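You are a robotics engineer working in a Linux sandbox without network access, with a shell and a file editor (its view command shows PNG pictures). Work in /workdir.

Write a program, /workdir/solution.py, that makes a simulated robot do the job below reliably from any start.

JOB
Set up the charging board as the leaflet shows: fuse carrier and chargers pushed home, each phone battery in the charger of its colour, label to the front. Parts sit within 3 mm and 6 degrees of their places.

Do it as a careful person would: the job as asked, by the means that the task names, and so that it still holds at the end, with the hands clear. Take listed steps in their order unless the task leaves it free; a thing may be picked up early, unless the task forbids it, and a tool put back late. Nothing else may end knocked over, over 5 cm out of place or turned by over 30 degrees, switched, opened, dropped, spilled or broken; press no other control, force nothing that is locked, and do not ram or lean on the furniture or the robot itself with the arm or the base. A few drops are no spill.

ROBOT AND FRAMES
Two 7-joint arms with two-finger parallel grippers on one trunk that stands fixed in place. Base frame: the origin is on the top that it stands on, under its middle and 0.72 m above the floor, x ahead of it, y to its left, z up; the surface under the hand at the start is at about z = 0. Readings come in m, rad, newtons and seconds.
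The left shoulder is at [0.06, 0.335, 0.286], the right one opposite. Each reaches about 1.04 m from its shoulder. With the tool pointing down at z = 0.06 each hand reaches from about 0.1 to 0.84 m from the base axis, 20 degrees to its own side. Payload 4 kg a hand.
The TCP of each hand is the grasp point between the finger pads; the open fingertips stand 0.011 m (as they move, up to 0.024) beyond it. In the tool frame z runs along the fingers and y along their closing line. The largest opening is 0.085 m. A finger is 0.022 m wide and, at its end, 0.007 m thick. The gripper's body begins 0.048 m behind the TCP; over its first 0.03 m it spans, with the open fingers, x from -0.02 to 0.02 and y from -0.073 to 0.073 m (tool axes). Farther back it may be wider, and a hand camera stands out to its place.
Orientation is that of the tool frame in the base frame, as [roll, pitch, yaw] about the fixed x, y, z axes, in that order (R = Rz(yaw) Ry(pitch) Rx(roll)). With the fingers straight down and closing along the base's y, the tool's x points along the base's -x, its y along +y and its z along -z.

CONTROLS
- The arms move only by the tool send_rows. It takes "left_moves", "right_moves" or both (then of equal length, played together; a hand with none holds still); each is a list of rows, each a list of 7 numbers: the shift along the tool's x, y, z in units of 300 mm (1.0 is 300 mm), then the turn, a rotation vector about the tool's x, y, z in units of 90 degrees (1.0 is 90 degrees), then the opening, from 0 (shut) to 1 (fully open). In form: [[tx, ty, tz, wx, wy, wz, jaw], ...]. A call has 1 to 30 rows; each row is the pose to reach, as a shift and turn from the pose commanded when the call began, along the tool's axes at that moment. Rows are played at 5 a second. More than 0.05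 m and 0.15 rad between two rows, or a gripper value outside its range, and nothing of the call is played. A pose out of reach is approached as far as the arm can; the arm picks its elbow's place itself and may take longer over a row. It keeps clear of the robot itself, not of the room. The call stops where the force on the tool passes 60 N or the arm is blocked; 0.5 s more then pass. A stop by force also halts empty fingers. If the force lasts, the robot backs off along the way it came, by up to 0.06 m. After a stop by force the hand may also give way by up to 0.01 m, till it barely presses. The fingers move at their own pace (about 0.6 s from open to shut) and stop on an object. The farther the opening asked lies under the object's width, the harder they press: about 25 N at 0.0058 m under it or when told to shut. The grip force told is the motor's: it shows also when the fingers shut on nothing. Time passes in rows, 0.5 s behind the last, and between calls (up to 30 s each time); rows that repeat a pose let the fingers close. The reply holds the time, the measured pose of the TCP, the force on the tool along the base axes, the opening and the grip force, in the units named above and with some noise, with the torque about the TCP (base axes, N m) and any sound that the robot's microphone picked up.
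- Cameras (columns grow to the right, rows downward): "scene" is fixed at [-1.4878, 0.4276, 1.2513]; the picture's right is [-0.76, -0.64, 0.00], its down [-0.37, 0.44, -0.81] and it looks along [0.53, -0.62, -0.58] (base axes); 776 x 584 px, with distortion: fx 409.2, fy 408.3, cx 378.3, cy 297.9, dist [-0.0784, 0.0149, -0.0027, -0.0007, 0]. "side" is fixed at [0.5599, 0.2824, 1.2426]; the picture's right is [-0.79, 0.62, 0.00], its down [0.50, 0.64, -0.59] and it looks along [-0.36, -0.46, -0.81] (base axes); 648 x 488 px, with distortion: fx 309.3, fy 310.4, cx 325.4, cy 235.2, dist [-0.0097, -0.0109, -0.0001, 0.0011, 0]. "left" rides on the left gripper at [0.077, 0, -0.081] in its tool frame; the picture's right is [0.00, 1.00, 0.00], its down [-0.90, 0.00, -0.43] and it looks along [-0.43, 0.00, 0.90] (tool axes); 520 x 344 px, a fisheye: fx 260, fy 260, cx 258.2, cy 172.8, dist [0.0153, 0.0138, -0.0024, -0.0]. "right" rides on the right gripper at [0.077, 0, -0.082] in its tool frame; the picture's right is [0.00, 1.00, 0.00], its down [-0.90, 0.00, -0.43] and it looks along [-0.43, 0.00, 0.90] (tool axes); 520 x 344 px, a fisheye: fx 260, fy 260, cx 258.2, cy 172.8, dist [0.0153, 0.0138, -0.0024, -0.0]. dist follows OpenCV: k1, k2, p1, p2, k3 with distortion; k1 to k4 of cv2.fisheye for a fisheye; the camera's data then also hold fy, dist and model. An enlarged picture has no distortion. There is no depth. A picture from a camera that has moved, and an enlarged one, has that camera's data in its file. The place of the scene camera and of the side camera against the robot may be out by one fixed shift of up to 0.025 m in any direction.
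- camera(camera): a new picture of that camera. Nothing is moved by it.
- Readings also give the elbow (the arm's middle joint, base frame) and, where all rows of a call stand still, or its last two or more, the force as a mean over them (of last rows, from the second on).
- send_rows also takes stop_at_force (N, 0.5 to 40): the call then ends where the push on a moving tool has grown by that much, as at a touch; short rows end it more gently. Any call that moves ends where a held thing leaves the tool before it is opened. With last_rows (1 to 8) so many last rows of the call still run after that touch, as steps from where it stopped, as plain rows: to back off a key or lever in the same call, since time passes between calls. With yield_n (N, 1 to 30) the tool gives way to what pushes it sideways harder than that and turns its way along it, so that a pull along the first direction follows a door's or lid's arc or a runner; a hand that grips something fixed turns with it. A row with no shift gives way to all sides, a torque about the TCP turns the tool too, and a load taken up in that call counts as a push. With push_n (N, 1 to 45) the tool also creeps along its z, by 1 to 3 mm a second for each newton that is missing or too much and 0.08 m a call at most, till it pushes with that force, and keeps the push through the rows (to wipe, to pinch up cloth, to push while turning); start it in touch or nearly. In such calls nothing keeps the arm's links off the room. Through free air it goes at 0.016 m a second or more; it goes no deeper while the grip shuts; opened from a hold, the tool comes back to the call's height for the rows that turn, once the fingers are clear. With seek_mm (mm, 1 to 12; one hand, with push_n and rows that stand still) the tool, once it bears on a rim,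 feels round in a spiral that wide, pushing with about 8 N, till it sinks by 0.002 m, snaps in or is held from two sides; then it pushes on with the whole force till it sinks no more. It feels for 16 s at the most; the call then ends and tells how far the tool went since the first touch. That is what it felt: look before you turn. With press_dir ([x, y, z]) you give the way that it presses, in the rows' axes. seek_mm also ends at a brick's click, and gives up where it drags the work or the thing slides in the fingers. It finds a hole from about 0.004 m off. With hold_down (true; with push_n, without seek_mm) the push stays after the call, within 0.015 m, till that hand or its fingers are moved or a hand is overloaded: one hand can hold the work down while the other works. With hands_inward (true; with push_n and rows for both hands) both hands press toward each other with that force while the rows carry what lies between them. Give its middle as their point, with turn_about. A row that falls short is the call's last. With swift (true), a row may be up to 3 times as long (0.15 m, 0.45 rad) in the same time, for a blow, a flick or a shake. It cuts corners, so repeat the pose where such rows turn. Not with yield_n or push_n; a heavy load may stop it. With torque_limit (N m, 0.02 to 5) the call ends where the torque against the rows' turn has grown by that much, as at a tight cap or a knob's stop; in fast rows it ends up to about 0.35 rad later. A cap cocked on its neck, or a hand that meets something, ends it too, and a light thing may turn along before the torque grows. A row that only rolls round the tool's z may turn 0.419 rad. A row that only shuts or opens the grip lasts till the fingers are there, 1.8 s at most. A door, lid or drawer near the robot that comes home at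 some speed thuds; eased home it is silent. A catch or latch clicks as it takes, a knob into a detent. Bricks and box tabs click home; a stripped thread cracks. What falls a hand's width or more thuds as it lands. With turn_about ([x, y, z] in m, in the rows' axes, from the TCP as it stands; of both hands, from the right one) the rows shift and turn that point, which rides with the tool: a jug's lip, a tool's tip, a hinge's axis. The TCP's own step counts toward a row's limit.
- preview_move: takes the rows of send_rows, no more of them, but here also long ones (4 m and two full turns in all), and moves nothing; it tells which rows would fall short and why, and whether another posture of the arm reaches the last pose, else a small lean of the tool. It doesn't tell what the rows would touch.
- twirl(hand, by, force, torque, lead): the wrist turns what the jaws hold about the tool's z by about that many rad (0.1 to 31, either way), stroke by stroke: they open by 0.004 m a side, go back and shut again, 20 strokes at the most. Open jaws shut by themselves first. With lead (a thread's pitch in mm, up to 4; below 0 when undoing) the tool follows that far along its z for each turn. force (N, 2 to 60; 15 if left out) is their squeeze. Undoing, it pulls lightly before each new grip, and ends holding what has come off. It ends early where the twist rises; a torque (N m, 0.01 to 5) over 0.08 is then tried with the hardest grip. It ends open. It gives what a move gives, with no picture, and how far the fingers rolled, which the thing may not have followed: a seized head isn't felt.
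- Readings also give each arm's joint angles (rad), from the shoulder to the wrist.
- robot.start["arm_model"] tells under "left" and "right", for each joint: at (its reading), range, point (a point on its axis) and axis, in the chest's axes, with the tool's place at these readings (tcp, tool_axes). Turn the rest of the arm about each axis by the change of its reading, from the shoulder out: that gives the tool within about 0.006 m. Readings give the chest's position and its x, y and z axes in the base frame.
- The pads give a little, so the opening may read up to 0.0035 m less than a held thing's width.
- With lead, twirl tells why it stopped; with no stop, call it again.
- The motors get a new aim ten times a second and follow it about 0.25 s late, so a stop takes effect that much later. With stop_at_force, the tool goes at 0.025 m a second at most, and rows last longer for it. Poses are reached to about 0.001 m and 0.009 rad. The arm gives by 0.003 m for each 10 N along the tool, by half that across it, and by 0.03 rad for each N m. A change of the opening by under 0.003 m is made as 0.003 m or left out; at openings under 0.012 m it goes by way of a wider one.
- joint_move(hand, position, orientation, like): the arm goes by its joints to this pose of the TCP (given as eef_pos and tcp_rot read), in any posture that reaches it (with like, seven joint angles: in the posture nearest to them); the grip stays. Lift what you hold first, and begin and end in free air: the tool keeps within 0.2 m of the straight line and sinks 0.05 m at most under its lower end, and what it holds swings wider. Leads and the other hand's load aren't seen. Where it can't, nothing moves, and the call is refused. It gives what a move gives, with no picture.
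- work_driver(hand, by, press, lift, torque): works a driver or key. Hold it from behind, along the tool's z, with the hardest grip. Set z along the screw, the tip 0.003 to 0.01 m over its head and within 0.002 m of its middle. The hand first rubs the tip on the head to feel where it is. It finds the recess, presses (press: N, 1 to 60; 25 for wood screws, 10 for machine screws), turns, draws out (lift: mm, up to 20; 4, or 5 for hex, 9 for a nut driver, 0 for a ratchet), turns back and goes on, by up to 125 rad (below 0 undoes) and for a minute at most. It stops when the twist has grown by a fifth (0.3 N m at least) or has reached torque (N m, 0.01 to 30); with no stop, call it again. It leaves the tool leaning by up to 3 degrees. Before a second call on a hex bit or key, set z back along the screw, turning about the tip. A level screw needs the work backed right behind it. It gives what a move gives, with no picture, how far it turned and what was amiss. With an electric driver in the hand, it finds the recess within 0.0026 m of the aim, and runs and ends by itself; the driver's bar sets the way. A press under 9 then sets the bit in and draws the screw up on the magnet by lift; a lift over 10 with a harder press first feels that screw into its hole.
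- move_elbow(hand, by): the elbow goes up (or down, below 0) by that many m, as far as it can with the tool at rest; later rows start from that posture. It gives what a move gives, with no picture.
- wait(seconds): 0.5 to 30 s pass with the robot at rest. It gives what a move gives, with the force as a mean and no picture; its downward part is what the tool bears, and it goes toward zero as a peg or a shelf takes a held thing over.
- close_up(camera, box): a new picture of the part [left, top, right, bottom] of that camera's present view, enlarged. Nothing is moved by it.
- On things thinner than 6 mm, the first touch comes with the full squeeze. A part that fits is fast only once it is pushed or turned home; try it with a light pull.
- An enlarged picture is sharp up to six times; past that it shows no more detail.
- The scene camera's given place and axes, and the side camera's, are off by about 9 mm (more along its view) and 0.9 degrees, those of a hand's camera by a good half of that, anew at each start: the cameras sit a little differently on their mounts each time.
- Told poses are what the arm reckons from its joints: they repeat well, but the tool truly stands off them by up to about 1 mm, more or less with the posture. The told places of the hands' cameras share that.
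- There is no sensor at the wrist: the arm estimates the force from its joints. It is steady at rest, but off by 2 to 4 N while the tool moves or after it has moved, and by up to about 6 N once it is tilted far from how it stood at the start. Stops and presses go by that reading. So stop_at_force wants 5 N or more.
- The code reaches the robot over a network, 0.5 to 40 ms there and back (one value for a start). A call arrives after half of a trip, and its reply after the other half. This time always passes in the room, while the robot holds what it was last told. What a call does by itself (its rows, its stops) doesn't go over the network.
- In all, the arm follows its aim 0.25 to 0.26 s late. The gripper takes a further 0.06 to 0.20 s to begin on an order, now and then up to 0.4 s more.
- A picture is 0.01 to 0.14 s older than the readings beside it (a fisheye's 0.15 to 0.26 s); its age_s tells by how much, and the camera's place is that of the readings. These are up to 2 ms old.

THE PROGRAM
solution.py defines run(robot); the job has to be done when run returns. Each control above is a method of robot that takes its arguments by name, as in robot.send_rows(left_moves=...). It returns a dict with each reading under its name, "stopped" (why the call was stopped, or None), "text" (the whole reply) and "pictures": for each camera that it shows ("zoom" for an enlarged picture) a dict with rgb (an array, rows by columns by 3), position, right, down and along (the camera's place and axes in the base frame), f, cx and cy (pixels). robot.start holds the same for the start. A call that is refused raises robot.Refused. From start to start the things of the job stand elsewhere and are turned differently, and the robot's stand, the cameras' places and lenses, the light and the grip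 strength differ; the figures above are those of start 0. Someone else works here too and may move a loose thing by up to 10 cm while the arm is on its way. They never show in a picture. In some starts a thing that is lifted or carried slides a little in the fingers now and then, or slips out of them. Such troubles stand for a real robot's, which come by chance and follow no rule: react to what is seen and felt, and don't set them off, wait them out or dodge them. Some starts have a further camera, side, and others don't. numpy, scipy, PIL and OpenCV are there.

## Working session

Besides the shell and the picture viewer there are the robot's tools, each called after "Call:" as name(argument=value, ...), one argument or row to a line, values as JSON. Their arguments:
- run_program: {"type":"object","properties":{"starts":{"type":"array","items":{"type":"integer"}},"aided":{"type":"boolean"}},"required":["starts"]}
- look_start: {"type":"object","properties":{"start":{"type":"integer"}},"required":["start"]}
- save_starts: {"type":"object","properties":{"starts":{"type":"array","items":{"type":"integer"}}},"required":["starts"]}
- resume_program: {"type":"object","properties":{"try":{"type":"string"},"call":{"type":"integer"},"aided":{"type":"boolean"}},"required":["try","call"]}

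Start 0 reads:
clock: 0.0
left_eef_pos: [0.4368, 0.1433, 0.2818]
left_tcp_rot: [-3.141, 0.0, 3.14]
left_force: [0.0, 0.0, 0.0]
left_wrist_torque: [0.0, 0.0, 0.0]
left_grip_width: 0.0851
left_grip_force: 0.1
left_joint angles: [0.084, 0.339, -0.513, 1.58, 0.171, 1.269, 2.519]
left_elbow: [0.1969, 0.3252, 0.6842]
right_eef_pos: [0.4808, -0.2537, 0.266]
right_tcp_rot: [3.141, 0.002, 3.14]
right_force: [0.0, 0.0, 0.0]
right_wrist_torque: [0.0, 0.0, 0.0]
right_grip_width: 0.0851
right_grip_force: 0.0
right_joint angles: [-0.56, 0.602, -1.22, 1.58, 0.574, 1.365, 2.417]
right_elbow: [0.2529, -0.462, 0.6359]
chest position: [0.0001, -0.0, 0.2858]
chest axes: [[1.0, -0.0004, 0.0], [0.0004, 1.0, 0.0], [0.0, 0.0, 1.0]]
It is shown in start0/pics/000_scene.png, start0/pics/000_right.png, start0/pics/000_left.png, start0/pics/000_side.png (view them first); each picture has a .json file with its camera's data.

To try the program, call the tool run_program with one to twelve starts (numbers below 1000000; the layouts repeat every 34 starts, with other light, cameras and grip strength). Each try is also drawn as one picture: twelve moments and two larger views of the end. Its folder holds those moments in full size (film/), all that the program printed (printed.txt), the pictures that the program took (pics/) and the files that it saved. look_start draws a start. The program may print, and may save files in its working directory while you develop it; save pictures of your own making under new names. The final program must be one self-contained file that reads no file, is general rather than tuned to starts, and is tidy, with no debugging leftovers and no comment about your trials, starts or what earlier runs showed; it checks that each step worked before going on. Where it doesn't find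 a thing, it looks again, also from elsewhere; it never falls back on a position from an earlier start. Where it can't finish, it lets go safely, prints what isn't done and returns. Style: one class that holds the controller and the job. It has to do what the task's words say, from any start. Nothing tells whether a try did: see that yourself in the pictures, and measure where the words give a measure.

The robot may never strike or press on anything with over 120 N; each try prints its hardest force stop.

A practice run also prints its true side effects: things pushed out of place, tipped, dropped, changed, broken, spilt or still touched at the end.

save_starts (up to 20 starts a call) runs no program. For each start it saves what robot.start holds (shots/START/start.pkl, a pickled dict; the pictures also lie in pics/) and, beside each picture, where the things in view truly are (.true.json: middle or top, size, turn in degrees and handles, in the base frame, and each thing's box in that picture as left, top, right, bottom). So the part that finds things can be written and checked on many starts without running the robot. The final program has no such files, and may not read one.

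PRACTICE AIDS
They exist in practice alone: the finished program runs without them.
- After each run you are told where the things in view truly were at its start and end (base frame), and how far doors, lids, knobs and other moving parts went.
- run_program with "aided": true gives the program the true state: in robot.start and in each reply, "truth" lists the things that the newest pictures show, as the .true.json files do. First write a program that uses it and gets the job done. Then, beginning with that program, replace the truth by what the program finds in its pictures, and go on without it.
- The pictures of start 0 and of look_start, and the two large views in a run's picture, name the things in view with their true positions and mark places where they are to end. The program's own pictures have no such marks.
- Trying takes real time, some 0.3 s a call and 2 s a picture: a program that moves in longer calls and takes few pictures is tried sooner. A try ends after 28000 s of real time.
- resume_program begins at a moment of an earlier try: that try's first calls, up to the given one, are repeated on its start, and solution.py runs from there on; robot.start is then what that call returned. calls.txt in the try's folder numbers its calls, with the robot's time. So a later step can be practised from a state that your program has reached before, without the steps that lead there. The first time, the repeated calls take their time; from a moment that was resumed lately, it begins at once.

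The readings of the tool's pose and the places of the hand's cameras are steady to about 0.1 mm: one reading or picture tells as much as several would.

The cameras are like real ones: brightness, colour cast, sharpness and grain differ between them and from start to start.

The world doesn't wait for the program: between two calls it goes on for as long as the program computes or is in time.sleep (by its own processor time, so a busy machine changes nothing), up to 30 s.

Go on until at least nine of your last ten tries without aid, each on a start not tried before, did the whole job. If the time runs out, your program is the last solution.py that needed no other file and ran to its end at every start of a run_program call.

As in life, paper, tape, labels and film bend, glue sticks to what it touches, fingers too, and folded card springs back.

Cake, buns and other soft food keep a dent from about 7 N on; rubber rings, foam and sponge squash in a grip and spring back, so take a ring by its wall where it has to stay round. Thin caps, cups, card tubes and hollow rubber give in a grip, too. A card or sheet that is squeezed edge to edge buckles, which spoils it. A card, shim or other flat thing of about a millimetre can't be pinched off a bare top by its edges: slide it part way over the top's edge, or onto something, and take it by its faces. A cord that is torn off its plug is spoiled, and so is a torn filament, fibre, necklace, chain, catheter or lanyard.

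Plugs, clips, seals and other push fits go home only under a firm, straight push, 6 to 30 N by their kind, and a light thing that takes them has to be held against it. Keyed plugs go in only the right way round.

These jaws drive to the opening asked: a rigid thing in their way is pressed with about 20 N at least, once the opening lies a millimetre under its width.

```bash
cd /workdir; ls -laR . | head -50; for f in start0/pics/*.json; do echo $f; cat $f; echo; done; nproc; free -g; python3 -c "import cv2, scipy, numpy; print(cv2.__version__, scipy.__version__, numpy.__version__)"
```

```text
.:
total 16
drwxr-xr-x  4 agent agent 4096 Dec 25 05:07 .
drwxr-xr-x 22 root  root  4096 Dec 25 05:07 ..
drwxr-xr-x  2 agent agent 4096 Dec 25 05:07 pics
drwxr-xr-x  3 agent agent 4096 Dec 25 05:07 start0

./pics:
total 8
drwxr-xr-x 2 agent agent 4096 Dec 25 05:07 .
drwxr-xr-x 4 agent agent 4096 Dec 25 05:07 ..

./start0:
total 12
drwxr-xr-x 3 agent agent 4096 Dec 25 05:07 .
drwxr-xr-x 4 agent agent 4096 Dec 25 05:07 ..
drwxr-xr-x 2 agent agent 4096 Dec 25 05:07 pics

./start0/pics:
total 1604
drwxr-xr-x 2 agent agent   4096 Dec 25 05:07 .
drwxr-xr-x 3 agent agent   4096 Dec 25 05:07 ..
-rw-r--r-- 1 agent agent    267 Jan  1  1970 000_left.json
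-rw-r--r-- 1 agent agent 290377 Jan  1  1970 000_left.png
-rw-r--r-- 1 agent agent    270 Jan  1  1970 000_right.json
-rw-r--r-- 1 agent agent 268189 Jan  1  1970 000_right.png
-rw-r--r-- 1 agent agent    279 Jan  1  1970 000_scene.json
-rw-r--r-- 1 agent agent 606705 Jan  1  1970 000_scene.png
-rw-r--r-- 1 agent agent    278 Jan  1  1970 000_side.json
-rw-r--r-- 1 agent agent 444452 Jan  1  1970 000_side.png
start0/pics/000_left.json
{"position": [0.3595, 0.1443, 0.3629], "right": [-0.001, 1.0, -0.0001], "down": [0.903, 0.0009, 0.4295], "along": [0.4295, 0.0004, -0.903], "f": 260.0, "cx": 258.2, "cy": 172.8, "fy": 260.0, "dist": [0.0153, 0.0138, -0.0024, -0.0], "model": "fisheye", "age_s": 0.229}
start0/pics/000_right.json
{"position": [0.4037, -0.2538, 0.3471], "right": [-0.0012, 1.0, 0.0008], "down": [0.9027, 0.0007, 0.4304], "along": [0.4304, 0.0012, -0.9027], "f": 260.0, "cx": 258.2, "cy": 172.8, "fy": 260.0, "dist": [0.0153, 0.0138, -0.0024, -0.0], "model": "fisheye", "age_s": 0.232}
start0/pics/000_scene.json
{"position": [-1.4878, 0.4276, 1.2513], "right": [-0.7644, -0.6448, 0.0], "down": [-0.3736, 0.4429, -0.815], "along": [0.5255, -0.6229, -0.5795], "f": 409.2, "cx": 378.3, "cy": 297.9, "fy": 408.3, "dist": [-0.0784, 0.0149, -0.0027, -0.0007, 0], "model": "radial", "age_s": 0.084}
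start0/pics/000_side.json
{"position": [0.5599, 0.2824, 1.2426], "right": [-0.7856, 0.6188, 0.0], "down": [0.5003, 0.6352, -0.5884], "along": [-0.3641, -0.4623, -0.8085], "f": 309.3, "cx": 325.4, "cy": 235.2, "fy": 310.4, "dist": [-0.0097, -0.0109, -0.0001, 0.0011, 0], "model": "radial", "age_s": 0.097}
2
               total        used        free      shared  buff/cache   available
Mem:               3           0           3           0           0           3
Swap:              0           0           0
4.12.0 1.16.1 2.3.5
```

View /workdir/start0/pics/000_scene.png

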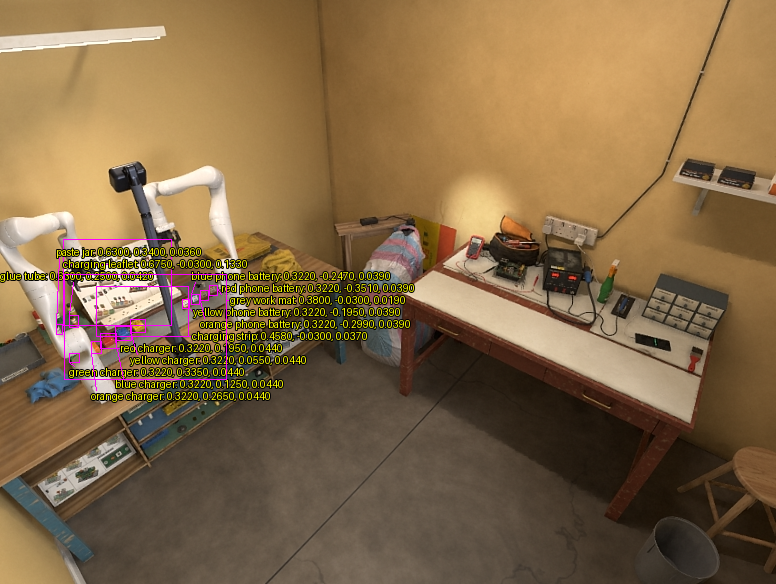

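View /workdir/start0/pics/000_right.png

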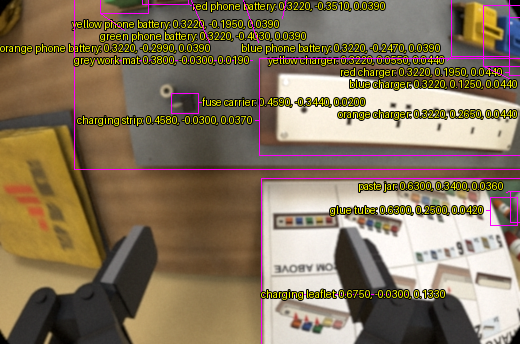

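View /workdir/start0/pics/000_left.png

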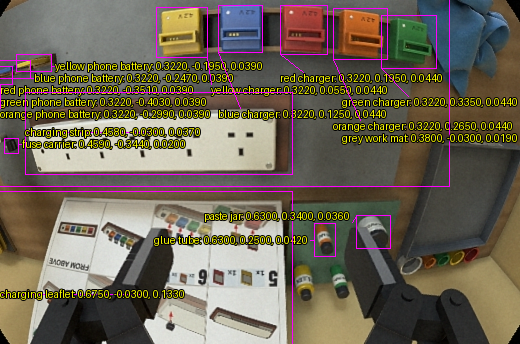

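View /workdir/start0/pics/000_side.png

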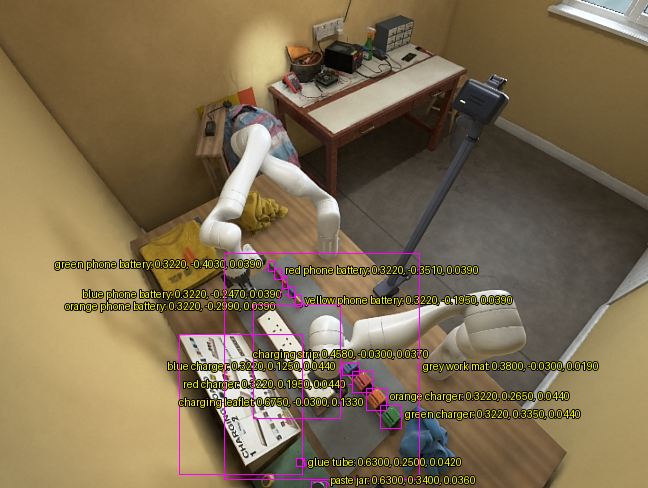

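Call:
save_starts(
  starts=[0,1,2,3,4,5,6,7,8,9,10,11],
)

```text
shots/0: start.pkl, pics/000_scene.true.json, pics/000_right.true.json, pics/000_left.true.json, pics/000_side.true.json
shots/1: start.pkl, pics/000_scene.true.json, pics/000_right.true.json, pics/000_left.true.json, pics/000_side.true.json
shots/2: start.pkl, pics/000_scene.true.json, pics/000_right.true.json, pics/000_left.true.json, pics/000_side.true.json
shots/3: start.pkl, pics/000_scene.true.json, pics/000_right.true.json, pics/000_left.true.json, pics/000_side.true.json
shots/4: start.pkl, pics/000_scene.true.json, pics/000_right.true.json, pics/000_left.true.json, pics/000_side.true.json
shots/5: start.pkl, pics/000_scene.true.json, pics/000_right.true.json, pics/000_left.true.json, pics/000_side.true.json
shots/6: start.pkl, pics/000_scene.true.json, pics/000_right.true.json, pics/000_left.true.json, pics/000_side.true.json
shots/7: start.pkl, pics/000_scene.true.json, pics/000_right.true.json, pics/000_left.true.json, pics/000_side.true.json
shots/8: start.pkl, pics/000_scene.true.json, pics/000_right.true.json, pics/000_left.true.json, pics/000_side.true.json
shots/9: start.pkl, pics/000_scene.true.json, pics/000_right.true.json, pics/000_left.true.json, pics/000_side.true.json
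shots/10: start.pkl, pics/000_scene.true.json, pics/000_right.true.json, pics/000_left.true.json, pics/000_side.true.json
shots/11: start.pkl, pics/000_scene.true.json, pics/000_right.true.json, pics/000_left.true.json, pics/000_side.true.json
```

```bash
cd /workdir; ls shots/0 shots/0/pics; cat shots/0/pics/000_left.true.json; echo; cat shots/0/pics/000_side.true.json; echo; python3 -c "
import pickle
s=pickle.load(open('shots/0/start.pkl','rb'))
for k,v in s.items():
    if k=='pictures':
        for c,p in v.items():
            print(c,{a:(b if a!='rgb' else b.shape) for a,b in p.items()})
    else: print(k,repr(v))
"
```

```text
shots/0:
pics
start.pkl

shots/0/pics:
000_left.json
000_left.png
000_left.true.json
000_right.json
000_right.png
000_right.true.json
000_scene.json
000_scene.png
000_scene.true.json
000_side.json
000_side.png
000_side.true.json
{"time_s": 0.0, "things": [{"name": "red phone battery", "centre": [0.322, -0.351, 0.039], "size": [0.034, 0.006, 0.053], "yaw": -90.0, "tilt": 0, "foot_top_z": [0.012, 0.065], "box": [-33, 72, -4, 89]}, {"name": "yellow phone battery", "centre": [0.322, -0.195, 0.039], "size": [0.034, 0.006, 0.053], "yaw": -90.0, "tilt": 0, "foot_top_z": [0.012, 0.065], "box": [16, 54, 51, 71]}, {"name": "green phone battery", "centre": [0.322, -0.403, 0.039], "size": [0.034, 0.006, 0.053], "yaw": -90.0, "tilt": 0, "foot_top_z": [0.012, 0.065], "box": [-41, 77, -18, 92]}, {"name": "blue phone battery", "centre": [0.322, -0.247, 0.039], "size": [0.034, 0.006, 0.053], "yaw": -90.0, "tilt": 0, "foot_top_z": [0.012, 0.065], "box": [-3, 60, 30, 78]}, {"name": "orange phone battery", "centre": [0.322, -0.299, 0.039], "size": [0.034, 0.006, 0.053], "yaw": -90.0, "tilt": 0, "foot_top_z": [0.012, 0.065], "box": [-19, 66, 12, 84]}, {"name":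 "fuse carrier", "centre": [0.459, -0.344, 0.02], "size": [0.022, 0.016, 0.032], "yaw": -173.0, "tilt": 90, "foot_top_z": [0.012, 0.028], "box": [4, 138, 18, 153]}, {"name": "red charger", "centre": [0.322, 0.195, 0.044], "size": [0.046, 0.054, 0.059], "yaw": -90.0, "tilt": 0, "foot_top_z": [0.014, 0.073], "box": [280, 5, 327, 54]}, {"name": "yellow charger", "centre": [0.322, 0.055, 0.044], "size": [0.046, 0.054, 0.059], "yaw": -90.0, "tilt": 0, "foot_top_z": [0.014, 0.073], "box": [156, 7, 207, 57]}, {"name": "green charger", "centre": [0.322, 0.335, 0.044], "size": [0.046, 0.054, 0.059], "yaw": -90.0, "tilt": 0, "foot_top_z": [0.014, 0.073], "box": [381, 15, 436, 68]}, {"name": "blue charger", "centre": [0.322, 0.125, 0.044], "size": [0.046, 0.054, 0.059], "yaw": -90.0, "tilt": 0, "foot_top_z": [0.014, 0.073], "box": [218, 5, 262, 52]}, {"name": "orange charger", "centre": [0.322, 0.265, 0.044], "size": [0.046, 0.054, 0.059], "yaw": -90.0, "tilt": 0, "foot_top_z": [0.014, 0.073], "box": [333, 8, 387, 59]}, {"name": "charging strip", "centre": [0.458, -0.03, 0.037], "size": [0.43, 0.11, 0.05], "yaw": -90.0, "tilt": 0, "foot_top_z": [0.012, 0.062], "box": [25, 92, 292, 174]}, {"name": "glue tube", "centre": [0.63, 0.25, 0.042], "size": [0.02, 0.02, 0.06], "yaw": -90.0, "tilt": 0, "foot_top_z": [0.012, 0.072], "box": [314, 223, 335, 256]}, {"name": "grey work mat", "centre": [0.38, -0.03, 0.019], "size": [0.8, 0.34, 0.037], "yaw": -90.0, "tilt": 0, "foot_top_z": [0.0, 0.037], "box": [-48, -28, 449, 186]}, {"name": "charging leaflet", "centre": [0.675, -0.03, 0.133], "size": [0.42, 0.193, 0.265], "yaw": -90.0, "tilt": 0, "foot_top_z": [0.0, 0.265], "box": [-4, 191, 292, 402]}, {"name": "paste jar", "centre": [0.63, 0.34, 0.036], "size": [0.044, 0.044, 0.048], "yaw": -90.0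, "tilt": 0, "foot_top_z": [0.012, 0.06], "box": [356, 215, 390, 248]}]}
{"time_s": 0.0, "things": [{"name": "red phone battery", "centre": [0.322, -0.351, 0.039], "size": [0.034, 0.006, 0.053], "yaw": -90.0, "tilt": 0, "foot_top_z": [0.012, 0.065], "box": [274, 269, 281, 279]}, {"name": "yellow phone battery", "centre": [0.322, -0.195, 0.039], "size": [0.034, 0.006, 0.053], "yaw": -90.0, "tilt": 0, "foot_top_z": [0.012, 0.065], "box": [295, 295, 301, 306]}, {"name": "green phone battery", "centre": [0.322, -0.403, 0.039], "size": [0.034, 0.006, 0.053], "yaw": -90.0, "tilt": 0, "foot_top_z": [0.012, 0.065], "box": [268, 261, 274, 271]}, {"name": "blue phone battery", "centre": [0.322, -0.247, 0.039], "size": [0.034, 0.006, 0.053], "yaw": -90.0, "tilt": 0, "foot_top_z": [0.012, 0.065], "box": [288, 286, 294, 297]}, {"name": "orange phone battery", "centre": [0.322, -0.299, 0.039], "size": [0.034, 0.006, 0.053], "yaw": -90.0, "tilt": 0, "foot_top_z": [0.012, 0.065], "box": [282, 277, 287, 288]}, {"name": "fuse carrier", "centre": [0.459, -0.344, 0.02], "size": [0.022, 0.016, 0.032], "yaw": -173.0, "tilt": 90, "foot_top_z": [0.012, 0.028]}, {"name": "red charger", "centre": [0.322, 0.195, 0.044], "size": [0.046, 0.054, 0.059], "yaw": -90.0, "tilt": 0, "foot_top_z": [0.014, 0.073], "box": [352, 371, 372, 392]}, {"name": "yellow charger", "centre": [0.322, 0.055, 0.044], "size": [0.046, 0.054, 0.059], "yaw": -90.0, "tilt": 0, "foot_top_z": [0.014, 0.073]}, {"name": "green charger", "centre": [0.322, 0.335, 0.044], "size": [0.046, 0.054, 0.059], "yaw": -90.0, "tilt": 0, "foot_top_z": [0.014, 0.073], "box": [380, 405, 401, 428]}, {"name": "blue charger", "centre": [0.322, 0.125, 0.044], "size": [0.046, 0.054, 0.059], "yaw": -90.0, "tilt": 0, "foot_top_z": [0.014, 0.073], "box":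 [342, 363, 359, 375]}, {"name": "orange charger", "centre": [0.322, 0.265, 0.044], "size": [0.046, 0.054, 0.059], "yaw": -90.0, "tilt": 0, "foot_top_z": [0.014, 0.073], "box": [366, 388, 386, 410]}, {"name": "charging strip", "centre": [0.458, -0.03, 0.037], "size": [0.43, 0.11, 0.05], "yaw": -90.0, "tilt": 0, "foot_top_z": [0.012, 0.062], "box": [253, 304, 340, 418]}, {"name": "glue tube", "centre": [0.63, 0.25, 0.042], "size": [0.02, 0.02, 0.06], "yaw": -90.0, "tilt": 0, "foot_top_z": [0.012, 0.072], "box": [296, 458, 304, 466]}, {"name": "grey work mat", "centre": [0.38, -0.03, 0.019], "size": [0.8, 0.34, 0.037], "yaw": -90.0, "tilt": 0, "foot_top_z": [0.0, 0.037], "box": [224, 253, 419, 479]}, {"name": "charging leaflet", "centre": [0.675, -0.03, 0.133], "size": [0.42, 0.193, 0.265], "yaw": -90.0, "tilt": 0, "foot_top_z": [0.0, 0.265], "box": [179, 334, 302, 474]}, {"name": "paste jar", "centre": [0.63, 0.34, 0.036], "size": [0.044, 0.044, 0.048], "yaw": -90.0, "tilt": 0, "foot_top_z": [0.012, 0.06], "box": [311, 481, 326, 500]}]}
stopped None
text 'clock: 0.0\nleft_eef_pos: [0.4368, 0.1433, 0.2818]\nleft_tcp_rot: [-3.141, 0.0, 3.14]\nleft_force: [0.0, 0.0, 0.0]\nleft_wrist_torque: [0.0, 0.0, 0.0]\nleft_grip_width: 0.0851\nleft_grip_force: 0.1\nleft_joint angles: [0.084, 0.339, -0.513, 1.58, 0.171, 1.269, 2.519]\nleft_elbow: [0.1969, 0.3252, 0.6842]\nright_eef_pos: [0.4808, -0.2537, 0.266]\nright_tcp_rot: [3.141, 0.002, 3.14]\nright_force: [0.0, 0.0, 0.0]\nright_wrist_torque: [0.0, 0.0, 0.0]\nright_grip_width: 0.0851\nright_grip_force: 0.0\nright_joint angles: [-0.56, 0.602, -1.22, 1.58, 0.574, 1.365, 2.417]\nright_elbow: [0.2529, -0.462, 0.6359]\nchest position: [0.0001, -0.0, 0.2858]\nchest axes: [[1.0, -0.0004, 0.0], [0.0004, 1.0, 0.0], [0.0, 0.0, 1.0]]'
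clock 0.0
left_eef_pos [0.4368, 0.1433, 0.2818]
left_tcp_rot [-3.141, 0.0, 3.14]
left_force [0.0, 0.0, 0.0]
left_wrist_torque [0.0, 0.0, 0.0]
left_grip_width 0.0851
left_grip_force 0.1
left_joint angles [0.084, 0.339, -0.513, 1.58, 0.171, 1.269, 2.519]
left_elbow [0.1969, 0.3252, 0.6842]
right_eef_pos [0.4808, -0.2537, 0.266]
right_tcp_rot [3.141, 0.002, 3.14]
right_force [0.0, 0.0, 0.0]
right_wrist_torque [0.0, 0.0, 0.0]
right_grip_width 0.0851
right_grip_force 0.0
right_joint angles [-0.56, 0.602, -1.22, 1.58, 0.574, 1.365, 2.417]
right_elbow [0.2529, -0.462, 0.6359]
chest position [0.0001, -0.0, 0.2858]
chest axes [[1.0, -0.0004, 0.0], [0.0004, 1.0, 0.0], [0.0, 0.0, 1.0]]
scene {'position': array([-1.4878,  0.4276,  1.2513]), 'right': array([-0.7644, -0.6448,  0.    ]), 'down': array([-0.3736,  0.4429, -0.815 ]), 'along': array([ 0.5255, -0.6229, -0.5795]), 'f': 409.2, 'cx': 378.3, 'cy': 297.9, 'fy': 408.3, 'dist': array([-0.0784,  0.0149, -0.0027, -0.0007,  0.    ]), 'model': 'radial', 'age_s': 0.084, 'rgb': (584, 776, 3)}
right {'position': array([ 0.4037, -0.2538,  0.3471]), 'right': array([-1.2e-03,  1.0e+00,  8.0e-04]), 'down': array([9.027e-01, 7.000e-04, 4.304e-01]), 'along': array([ 0.4304,  0.0012, -0.9027]), 'f': 260.0, 'cx': 258.2, 'cy': 172.8, 'fy': 260.0, 'dist': array([ 0.0153,  0.0138, -0.0024, -0.    ]), 'model': 'fisheye', 'age_s': 0.232, 'rgb': (344, 520, 3)}
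left {'position': array([0.3595, 0.1443, 0.3629]), 'right': array([-1.e-03,  1.e+00, -1.e-04]), 'down': array([9.030e-01, 9.000e-04, 4.295e-01]), 'along': array([ 4.295e-01,  4.000e-04, -9.030e-01]), 'f': 260.0, 'cx': 258.2, 'cy': 172.8, 'fy': 260.0, 'dist': array([ 0.0153,  0.0138, -0.0024, -0.    ]), 'model': 'fisheye', 'age_s': 0.229, 'rgb': (344, 520, 3)}
side {'position': array([0.5599, 0.2824, 1.2426]), 'right': array([-0.7856,  0.6188,  0.    ]), 'down': array([ 0.5003,  0.6352, -0.5884]), 'along': array([-0.3641, -0.4623, -0.8085]), 'f': 309.3, 'cx': 325.4, 'cy': 235.2, 'fy': 310.4, 'dist': array([-0.0097, -0.0109, -0.0001,  0.0011,  0.    ]), 'model': 'radial', 'age_s': 0.097, 'rgb': (488, 648, 3)}
arm_model {'left': {'at': [0.0836, 0.33824, -0.51365, 1.57935, 0.17157, 1.26938, 2.51816], 'range': [[-3.05433, 3.05433], [-2.19911, 2.19911], [-3.05433, 3.05433], [0.03491, 2.53073], [-3.05433, 3.05433], [-2.04204, 2.04204], [-3.05433, 3.05433]], 'point': [[0.06, 0.33, -0.1283], [0.0604, 0.3354, 0.0], [0.1305, 0.3359, 0.1985], [0.1967, 0.3248, 0.398], [0.3548, 0.2032, 0.3371], [0.4368, 0.1439, 0.3057], [0.4366, 0.1438, 0.1382]], 'axis': [[0.0, 0.0, -1.0], [0.0835, 0.9965, 0.0], [0.3307, -0.0277, 0.9433], [0.5347, 0.8292, -0.1631], [0.7748, -0.5581, -0.297], [0.5844, 0.8115, -0.0001], [-0.0001, 0.0, -1.0]], 'slides': [False, False, False, False, False, False, False], 'tcp': [0.4366, 0.1438, -0.0038], 'tool_axes': [[-1.0, 0.0008, 0.0001], [0.0008, 1.0, 0.0], [-0.0001, 0.0, -1.0]]}, 'right': {'at': [-0.55973, 0.60284, -1.21946, 1.57987, 0.57509, 1.36555, 2.4178], 'range': [[-3.05433, 3.05433], [-2.19911, 2.19911], [-3.05433, 3.05433], [0.03491, 2.53073], [-3.05433, 3.05433], [-2.04204, 2.04204], [-3.05433, 3.05433]], 'point': [[0.06, -0.33, -0.1283], [0.0571, -0.3346, 0.0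], [0.1548, -0.4033, 0.1733], [0.2529, -0.4621, 0.35], [0.4029, -0.3226, 0.3112], [0.4806, -0.2538, 0.2898], [0.4807, -0.2536, 0.1223]], 'axis': [[0.0, 0.0, 1.0], [0.5309, 0.8474, 0.0], [-0.4804, 0.301, -0.8238], [-0.4728, 0.7022, 0.5323], [-0.7343, -0.6479, 0.2025], [-0.6617, 0.7498, -0.0003], [-0.0012, -0.0007, 1.0]], 'slides': [False, False, False, False, False, False, False], 'tcp': [0.4809, -0.2535, -0.0197], 'tool_axes': [[-1.0, 0.0007, -0.0012], [0.0007, 1.0, 0.0007], [0.0012, 0.0007, -1.0]]}}
```

```bash
cd /workdir; cat > lst.py <<'E'
import json,glob,sys
for s in sys.argv[1:]:
    d={}
    for f in glob.glob(f'shots/{s}/pics/*.true.json'):
        for t in json.load(open(f))['things']:
            d[t['name']]=t
    print('== start',s)
    for k in sorted(d, key=lambda k:(k.split()[-1],d[k]['centre'][1])):
        t=d[k]; print('  %-24s'%k,t.get('centre'),t['size'],t['yaw'],t['tilt'],t['foot_top_z'],{a:b for a,b in t.items() if a not in('name','centre','size','yaw','tilt','foot_top_z','box')} or '')
E
python3 lst.py 0 1 2 3 4 5
python3 -c "
from PIL import Image
W=Image.new('RGB',(520*4,344*4))
for i in range(8):
    for j,c in enumerate(['right','left']):
        W.paste(Image.open(f'shots/{i}/pics/000_{c}.png'),((i%2)*1040+j*520,(i//2)*344))
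W.save('/tmp/m.png')
"
```

```text
== start 0
  green phone battery      [0.322, -0.403, 0.039] [0.034, 0.006, 0.053] -90.0 0 [0.012, 0.065] 
  red phone battery        [0.322, -0.351, 0.039] [0.034, 0.006, 0.053] -90.0 0 [0.012, 0.065] 
  orange phone battery     [0.322, -0.299, 0.039] [0.034, 0.006, 0.053] -90.0 0 [0.012, 0.065] 
  blue phone battery       [0.322, -0.247, 0.039] [0.034, 0.006, 0.053] -90.0 0 [0.012, 0.065] 
  yellow phone battery     [0.322, -0.195, 0.039] [0.034, 0.006, 0.053] -90.0 0 [0.012, 0.065] 
  fuse carrier             [0.459, -0.344, 0.02] [0.022, 0.016, 0.032] -173.0 90 [0.012, 0.028] 
  yellow charger           [0.322, 0.055, 0.044] [0.046, 0.054, 0.059] -90.0 0 [0.014, 0.073] 
  blue charger             [0.322, 0.125, 0.044] [0.046, 0.054, 0.059] -90.0 0 [0.014, 0.073] 
  red charger              [0.322, 0.195, 0.044] [0.046, 0.054, 0.059] -90.0 0 [0.014, 0.073] 
  orange charger           [0.322, 0.265, 0.044] [0.046, 0.054, 0.059] -90.0 0 [0.014, 0.073] 
  green charger            [0.322, 0.335, 0.044] [0.046, 0.054, 0.059] -90.0 0 [0.014, 0.073] 
  paste jar                [0.63, 0.34, 0.036] [0.044, 0.044, 0.048] -90.0 0 [0.012, 0.06] 
  charging leaflet         [0.675, -0.03, 0.133] [0.42, 0.193, 0.265] -90.0 0 [0.0, 0.265] 
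  grey work mat            [0.38, -0.03, 0.019] [0.8, 0.34, 0.037] -90.0 0 [0.0, 0.037] 
  charging strip           [0.458, -0.03, 0.037] [0.43, 0.11, 0.05] -90.0 0 [0.012, 0.062] 
  glue tube                [0.63, 0.25, 0.042] [0.02, 0.02, 0.06] -90.0 0 [0.012, 0.072] 
== start 1
  green phone battery      [0.322, -0.403, 0.039] [0.034, 0.006, 0.053] -90.0 0 [0.012, 0.065] 
  red phone battery        [0.322, -0.351, 0.039] [0.034, 0.006, 0.053] -90.0 0 [0.012, 0.065] 
  orange phone battery     [0.322, -0.299, 0.039] [0.034, 0.006, 0.053] -90.0 0 [0.012, 0.065] 
  blue phone battery       [0.322, -0.247, 0.039] [0.034, 0.006, 0.053] -90.0 0 [0.012, 0.065] 
  yellow phone battery     [0.322, -0.195, 0.039] [0.034, 0.006, 0.053] -90.0 0 [0.012, 0.065] 
  fuse carrier             [0.462, -0.358, 0.02] [0.022, 0.016, 0.032] -22.0 90 [0.012, 0.028] 
  yellow charger           [0.322, 0.055, 0.044] [0.046, 0.054, 0.059] -90.0 0 [0.014, 0.073] 
  blue charger             [0.322, 0.125, 0.044] [0.046, 0.054, 0.059] -90.0 0 [0.014, 0.073] 
  red charger              [0.322, 0.195, 0.044] [0.046, 0.054, 0.059] -90.0 0 [0.014, 0.073] 
  orange charger           [0.322, 0.265, 0.044] [0.046, 0.054, 0.059] -90.0 0 [0.014, 0.073] 
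  green charger            [0.322, 0.335, 0.044] [0.046, 0.054, 0.059] -90.0 0 [0.014, 0.073] 
  paste jar                [0.63, 0.34, 0.036] [0.044, 0.044, 0.048] -90.0 0 [0.012, 0.06] 
  charging leaflet         [0.674, -0.041, 0.133] [0.42, 0.193, 0.265] -90.0 0 [0.0, 0.265] 
  grey work mat            [0.38, -0.03, 0.019] [0.8, 0.34, 0.037] -90.0 0 [0.0, 0.037] 
  charging strip           [0.458, -0.03, 0.037] [0.43, 0.11, 0.05] -90.0 0 [0.012, 0.062] 
  glue tube                [0.63, 0.25, 0.042] [0.02, 0.02, 0.06] -90.0 0 [0.012, 0.072] 
== start 2
  green phone battery      [0.322, -0.403, 0.039] [0.034, 0.006, 0.053] -90.0 0 [0.012, 0.065] 
  red phone battery        [0.322, -0.351, 0.039] [0.034, 0.006, 0.053] -90.0 0 [0.012, 0.065] 
  orange phone battery     [0.322, -0.299, 0.039] [0.034, 0.006, 0.053] -90.0 0 [0.012, 0.065] 
  blue phone battery       [0.322, -0.247, 0.039] [0.034, 0.006, 0.053] -90.0 0 [0.012, 0.065] 
  yellow phone battery     [0.322, -0.195, 0.039] [0.034, 0.006, 0.053] -90.0 0 [0.012, 0.065] 
  fuse carrier             [0.44, -0.36, 0.03] [0.022, 0.016, 0.032] -90.0 0 [0.014, 0.046] 
  yellow charger           [0.322, 0.055, 0.044] [0.046, 0.054, 0.059] -90.0 0 [0.014, 0.073] 
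  blue charger             [0.322, 0.125, 0.044] [0.046, 0.054, 0.059] -90.0 0 [0.014, 0.073] 
  red charger              [0.322, 0.195, 0.044] [0.046, 0.054, 0.059] -90.0 0 [0.014, 0.073] 
  orange charger           [0.322, 0.265, 0.044] [0.046, 0.054, 0.059] -90.0 0 [0.014, 0.073] 
  green charger            [0.322, 0.335, 0.044] [0.046, 0.054, 0.059] -90.0 0 [0.014, 0.073] 
  paste jar                [0.63, 0.34, 0.036] [0.044, 0.044, 0.048] -90.0 0 [0.012, 0.06] 
  charging leaflet         [0.674, -0.067, 0.133] [0.42, 0.193, 0.265] -89.0 0 [0.0, 0.265] 
  grey work mat            [0.38, -0.03, 0.019] [0.8, 0.34, 0.037] -90.0 0 [0.0, 0.037] 
  charging strip           [0.458, -0.03, 0.037] [0.43, 0.11, 0.05] -90.0 0 [0.012, 0.062] 
  glue tube                [0.63, 0.25, 0.042] [0.02, 0.02, 0.06] -90.0 0 [0.012, 0.072] 
== start 3
  green phone battery      [0.322, -0.403, 0.039] [0.034, 0.006, 0.053] -90.0 0 [0.012, 0.065] 
  red phone battery        [0.322, -0.351, 0.039] [0.034, 0.006, 0.053] -90.0 0 [0.012, 0.065] 
  orange phone battery     [0.322, -0.299, 0.039] [0.034, 0.006, 0.053] -90.0 0 [0.012, 0.065] 
  blue phone battery       [0.322, -0.247, 0.039] [0.034, 0.006, 0.053] -90.0 0 [0.012, 0.065] 
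  yellow phone battery     [0.322, -0.195, 0.039] [0.034, 0.006, 0.053] -90.0 0 [0.012, 0.065] 
  flux bottle              [0.735, 0.227, 0.047] [0.032, 0.032, 0.07] -90.0 0 [0.012, 0.082] 
  fuse carrier             [0.467, -0.358, 0.02] [0.022, 0.016, 0.032] -22.0 90 [0.012, 0.028] 
  yellow charger           [0.322, 0.055, 0.044] [0.046, 0.054, 0.059] -90.0 0 [0.014, 0.073] 
  blue charger             [0.322, 0.125, 0.044] [0.046, 0.054, 0.059] -90.0 0 [0.014, 0.073] 
  red charger              [0.322, 0.195, 0.044] [0.046, 0.054, 0.059] -90.0 0 [0.014, 0.073] 
  orange charger           [0.322, 0.265, 0.044] [0.046, 0.054, 0.059] -90.0 0 [0.014, 0.073] 
  green charger            [0.322, 0.335, 0.044] [0.046, 0.054, 0.059] -90.0 0 [0.014, 0.073] 
  charging leaflet         [0.672, -0.035, 0.133] [0.42, 0.193, 0.265] -89.0 0 [0.0, 0.265] 
  grey work mat            [0.38, -0.03, 0.019] [0.8, 0.34, 0.037] -90.0 0 [0.0, 0.037] 
  charging strip           [0.458, -0.03, 0.037] [0.43, 0.11, 0.05] -90.0 0 [0.012, 0.062] 
  glue tube                [0.63, 0.25, 0.042] [0.02, 0.02, 0.06] -90.0 0 [0.012, 0.072] 
== start 4
  green phone battery      [0.322, -0.403, 0.039] [0.034, 0.006, 0.053] -90.0 0 [0.012, 0.065] 
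  red phone battery        [0.322, -0.351, 0.039] [0.034, 0.006, 0.053] -90.0 0 [0.012, 0.065] 
  orange phone battery     [0.322, -0.299, 0.039] [0.034, 0.006, 0.053] -90.0 0 [0.012, 0.065] 
  blue phone battery       [0.322, -0.247, 0.039] [0.034, 0.006, 0.053] -90.0 0 [0.012, 0.065] 
  yellow phone battery     [0.322, -0.195, 0.039] [0.034, 0.006, 0.053] -90.0 0 [0.012, 0.065] 
  fuse carrier             [0.457, -0.378, 0.02] [0.022, 0.016, 0.032] -152.0 90 [0.012, 0.028] 
  yellow charger           [0.322, 0.055, 0.044] [0.046, 0.054, 0.059] -90.0 0 [0.014, 0.073] 
  blue charger             [0.322, 0.125, 0.044] [0.046, 0.054, 0.059] -90.0 0 [0.014, 0.073] 
  red charger              [0.322, 0.195, 0.044] [0.046, 0.054, 0.059] -90.0 0 [0.014, 0.073] 
  orange charger           [0.322, 0.265, 0.044] [0.046, 0.054, 0.059] -90.0 0 [0.014, 0.073] 
  green charger            [0.322, 0.335, 0.044] [0.046, 0.054, 0.059] -90.0 0 [0.014, 0.073] 
  paste jar                [0.63, 0.34, 0.036] [0.044, 0.044, 0.048] -90.0 0 [0.012, 0.06] 
  charging leaflet         [0.675, -0.03, 0.133] [0.42, 0.193, 0.265] -90.0 0 [0.0, 0.265] 
  grey work mat            [0.38, -0.03, 0.019] [0.8, 0.34, 0.037] -90.0 0 [0.0, 0.037] 
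  charging strip           [0.458, -0.03, 0.037] [0.43, 0.11, 0.05] -90.0 0 [0.012, 0.062] 
  glue tube                [0.63, 0.25, 0.042] [0.02, 0.02, 0.06] -90.0 0 [0.012, 0.072] 
== start 5
  green phone battery      [0.322, -0.403, 0.039] [0.034, 0.006, 0.053] -90.0 0 [0.012, 0.065] 
  red phone battery        [0.322, -0.351, 0.039] [0.034, 0.006, 0.053] -90.0 0 [0.012, 0.065] 
  orange phone battery     [0.322, -0.299, 0.039] [0.034, 0.006, 0.053] -90.0 0 [0.012, 0.065] 
  blue phone battery       [0.322, -0.247, 0.039] [0.034, 0.006, 0.053] -90.0 0 [0.012, 0.065] 
  yellow phone battery     [0.322, -0.195, 0.039] [0.034, 0.006, 0.053] -90.0 0 [0.012, 0.065] 
  fuse carrier             [0.44, -0.36, 0.03] [0.022, 0.016, 0.032] -90.0 0 [0.014, 0.046] 
  yellow charger           [0.316, 0.035, 0.044] [0.046, 0.054, 0.059] -84.0 0 [0.014, 0.073] 
  blue charger             [0.322, 0.125, 0.044] [0.046, 0.054, 0.059] -90.0 0 [0.014, 0.073] 
  red charger              [0.322, 0.195, 0.044] [0.046, 0.054, 0.059] -90.0 0 [0.014, 0.073] 
  orange charger           [0.322, 0.265, 0.044] [0.046, 0.054, 0.059] -90.0 0 [0.014, 0.073] 
  green charger            [0.322, 0.335, 0.044] [0.046, 0.054, 0.059] -90.0 0 [0.014, 0.073] 
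  charging leaflet         [0.668, -0.039, 0.133] [0.42, 0.193, 0.265] -88.0 0 [0.0, 0.265] 
  grey work mat            [0.38, -0.03, 0.019] [0.8, 0.34, 0.037] -90.0 0 [0.0, 0.037] 
  charging strip           [0.458, -0.03, 0.037] [0.43, 0.11, 0.05] -90.0 0 [0.012, 0.062] 
  glue tube                [0.63, 0.25, 0.042] [0.02, 0.02, 0.06] -90.0 0 [0.012, 0.072] 
```

View /tmp/m.png

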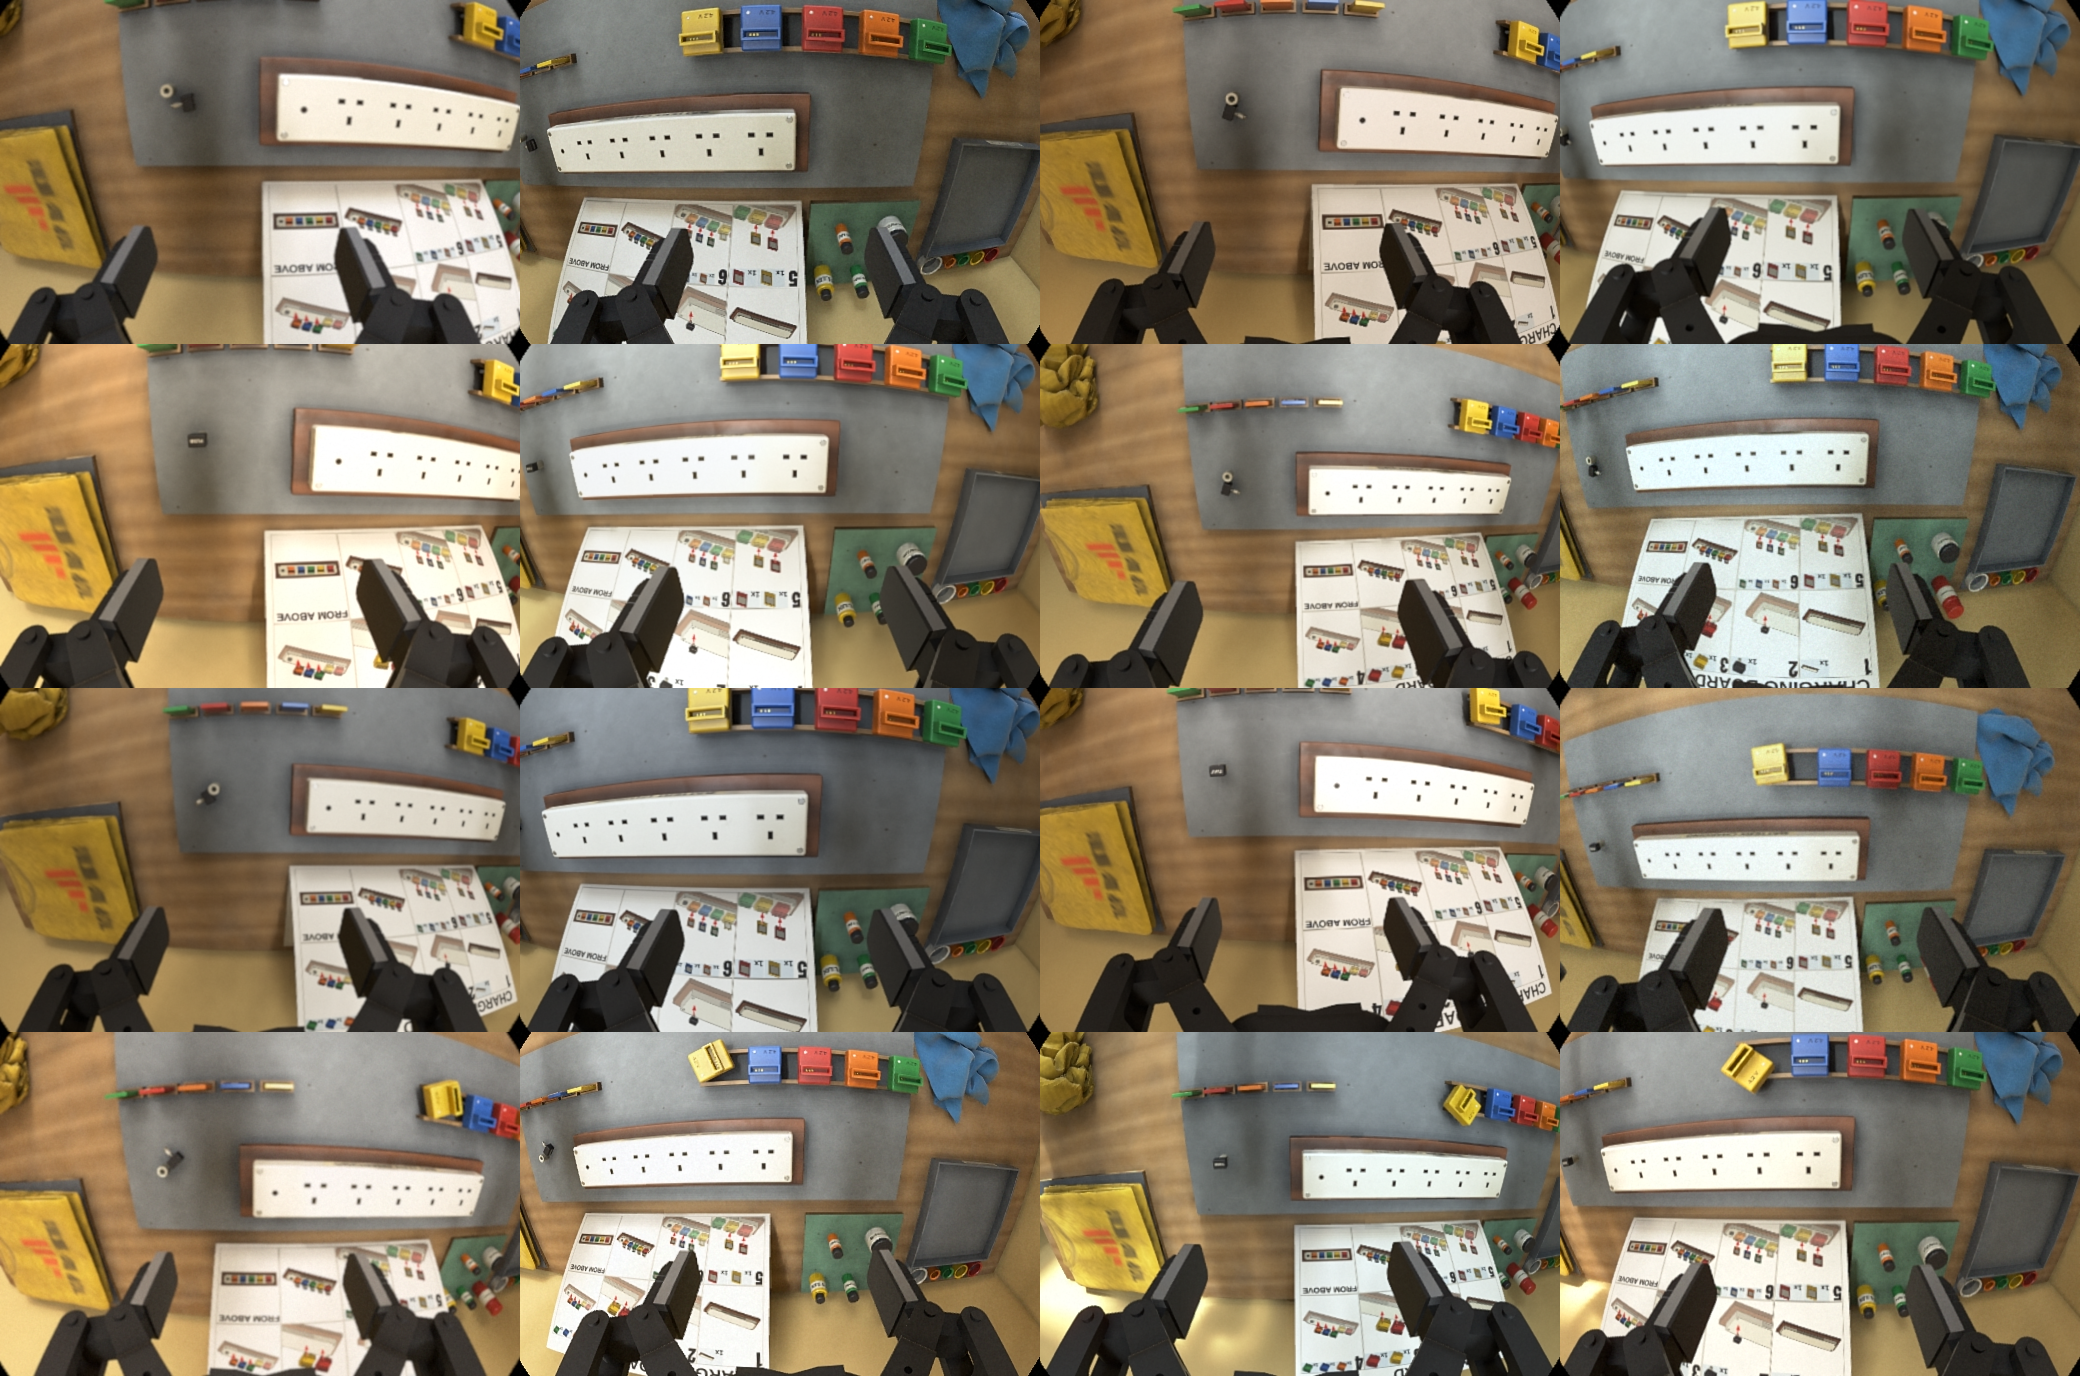

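Call:
save_starts(
  starts=[12,13,14,15,16,17,18,19,20,21,22,23,24,25,26,27,28,29,30,31],
)

```text
shots/12: start.pkl, pics/000_scene.true.json, pics/000_right.true.json, pics/000_left.true.json, pics/000_side.true.json
shots/13: start.pkl, pics/000_scene.true.json, pics/000_right.true.json, pics/000_left.true.json, pics/000_side.true.json
shots/14: start.pkl, pics/000_scene.true.json, pics/000_right.true.json, pics/000_left.true.json, pics/000_side.true.json
shots/15: start.pkl, pics/000_scene.true.json, pics/000_right.true.json, pics/000_left.true.json, pics/000_side.true.json
shots/16: start.pkl, pics/000_scene.true.json, pics/000_right.true.json, pics/000_left.true.json, pics/000_side.true.json
shots/17: start.pkl, pics/000_scene.true.json, pics/000_right.true.json, pics/000_left.true.json, pics/000_side.true.json
shots/18: start.pkl, pics/000_scene.true.json, pics/000_right.true.json, pics/000_left.true.json, pics/000_side.true.json
shots/19: start.pkl, pics/000_scene.true.json, pics/000_right.true.json, pics/000_left.true.json, pics/000_side.true.json
shots/20: start.pkl, pics/000_scene.true.json, pics/000_right.true.json, pics/000_left.true.json
shots/21: start.pkl, pics/000_scene.true.json, pics/000_right.true.json, pics/000_left.true.json, pics/000_side.true.json
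shots/22: start.pkl, pics/000_scene.true.json, pics/000_right.true.json, pics/000_left.true.json, pics/000_side.true.json
shots/23: start.pkl, pics/000_scene.true.json, pics/000_right.true.json, pics/000_left.true.json, pics/000_side.true.json
shots/24: start.pkl, pics/000_scene.true.json, pics/000_right.true.json, pics/000_left.true.json, pics/000_side.true.json
shots/25: start.pkl, pics/000_scene.true.json, pics/000_right.true.json, pics/000_left.true.json, pics/000_side.true.json
shots/26: start.pkl, pics/000_scene.true.json, pics/000_right.true.json, pics/000_left.true.json, pics/000_side.true.json
shots/27: start.pkl, pics/000_scene.true.json, pics/000_right.true.json, pics/000_left.true.json, pics/000_side.true.json
shots/28: start.pkl, pics/000_scene.true.json, pics/000_right.true.json, pics/000_left.true.json, pics/000_side.true.json
shots/29: start.pkl, pics/000_scene.true.json, pics/000_right.true.json, pics/000_left.true.json, pics/000_side.true.json
shots/30: start.pkl, pics/000_scene.true.json, pics/000_right.true.json, pics/000_left.true.json, pics/000_side.true.json
shots/31: start.pkl, pics/000_scene.true.json, pics/000_right.true.json, pics/000_left.true.json, pics/000_side.true.json
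```

Call:
save_starts(
  starts=[32,33,34,35,36,39,40,41],
)

```text
shots/32: start.pkl, pics/000_scene.true.json, pics/000_right.true.json, pics/000_left.true.json, pics/000_side.true.json
shots/33: start.pkl, pics/000_scene.true.json, pics/000_right.true.json, pics/000_left.true.json, pics/000_side.true.json
shots/34: start.pkl, pics/000_scene.true.json, pics/000_right.true.json, pics/000_left.true.json, pics/000_side.true.json
shots/35: start.pkl, pics/000_scene.true.json, pics/000_right.true.json, pics/000_left.true.json, pics/000_side.true.json
shots/36: start.pkl, pics/000_scene.true.json, pics/000_right.true.json, pics/000_left.true.json, pics/000_side.true.json
shots/39: start.pkl, pics/000_scene.true.json, pics/000_right.true.json, pics/000_left.true.json, pics/000_side.true.json
shots/40: start.pkl, pics/000_scene.true.json, pics/000_right.true.json, pics/000_left.true.json, pics/000_side.true.json
shots/41: start.pkl, pics/000_scene.true.json, pics/000_right.true.json, pics/000_left.true.json, pics/000_side.true.json
```

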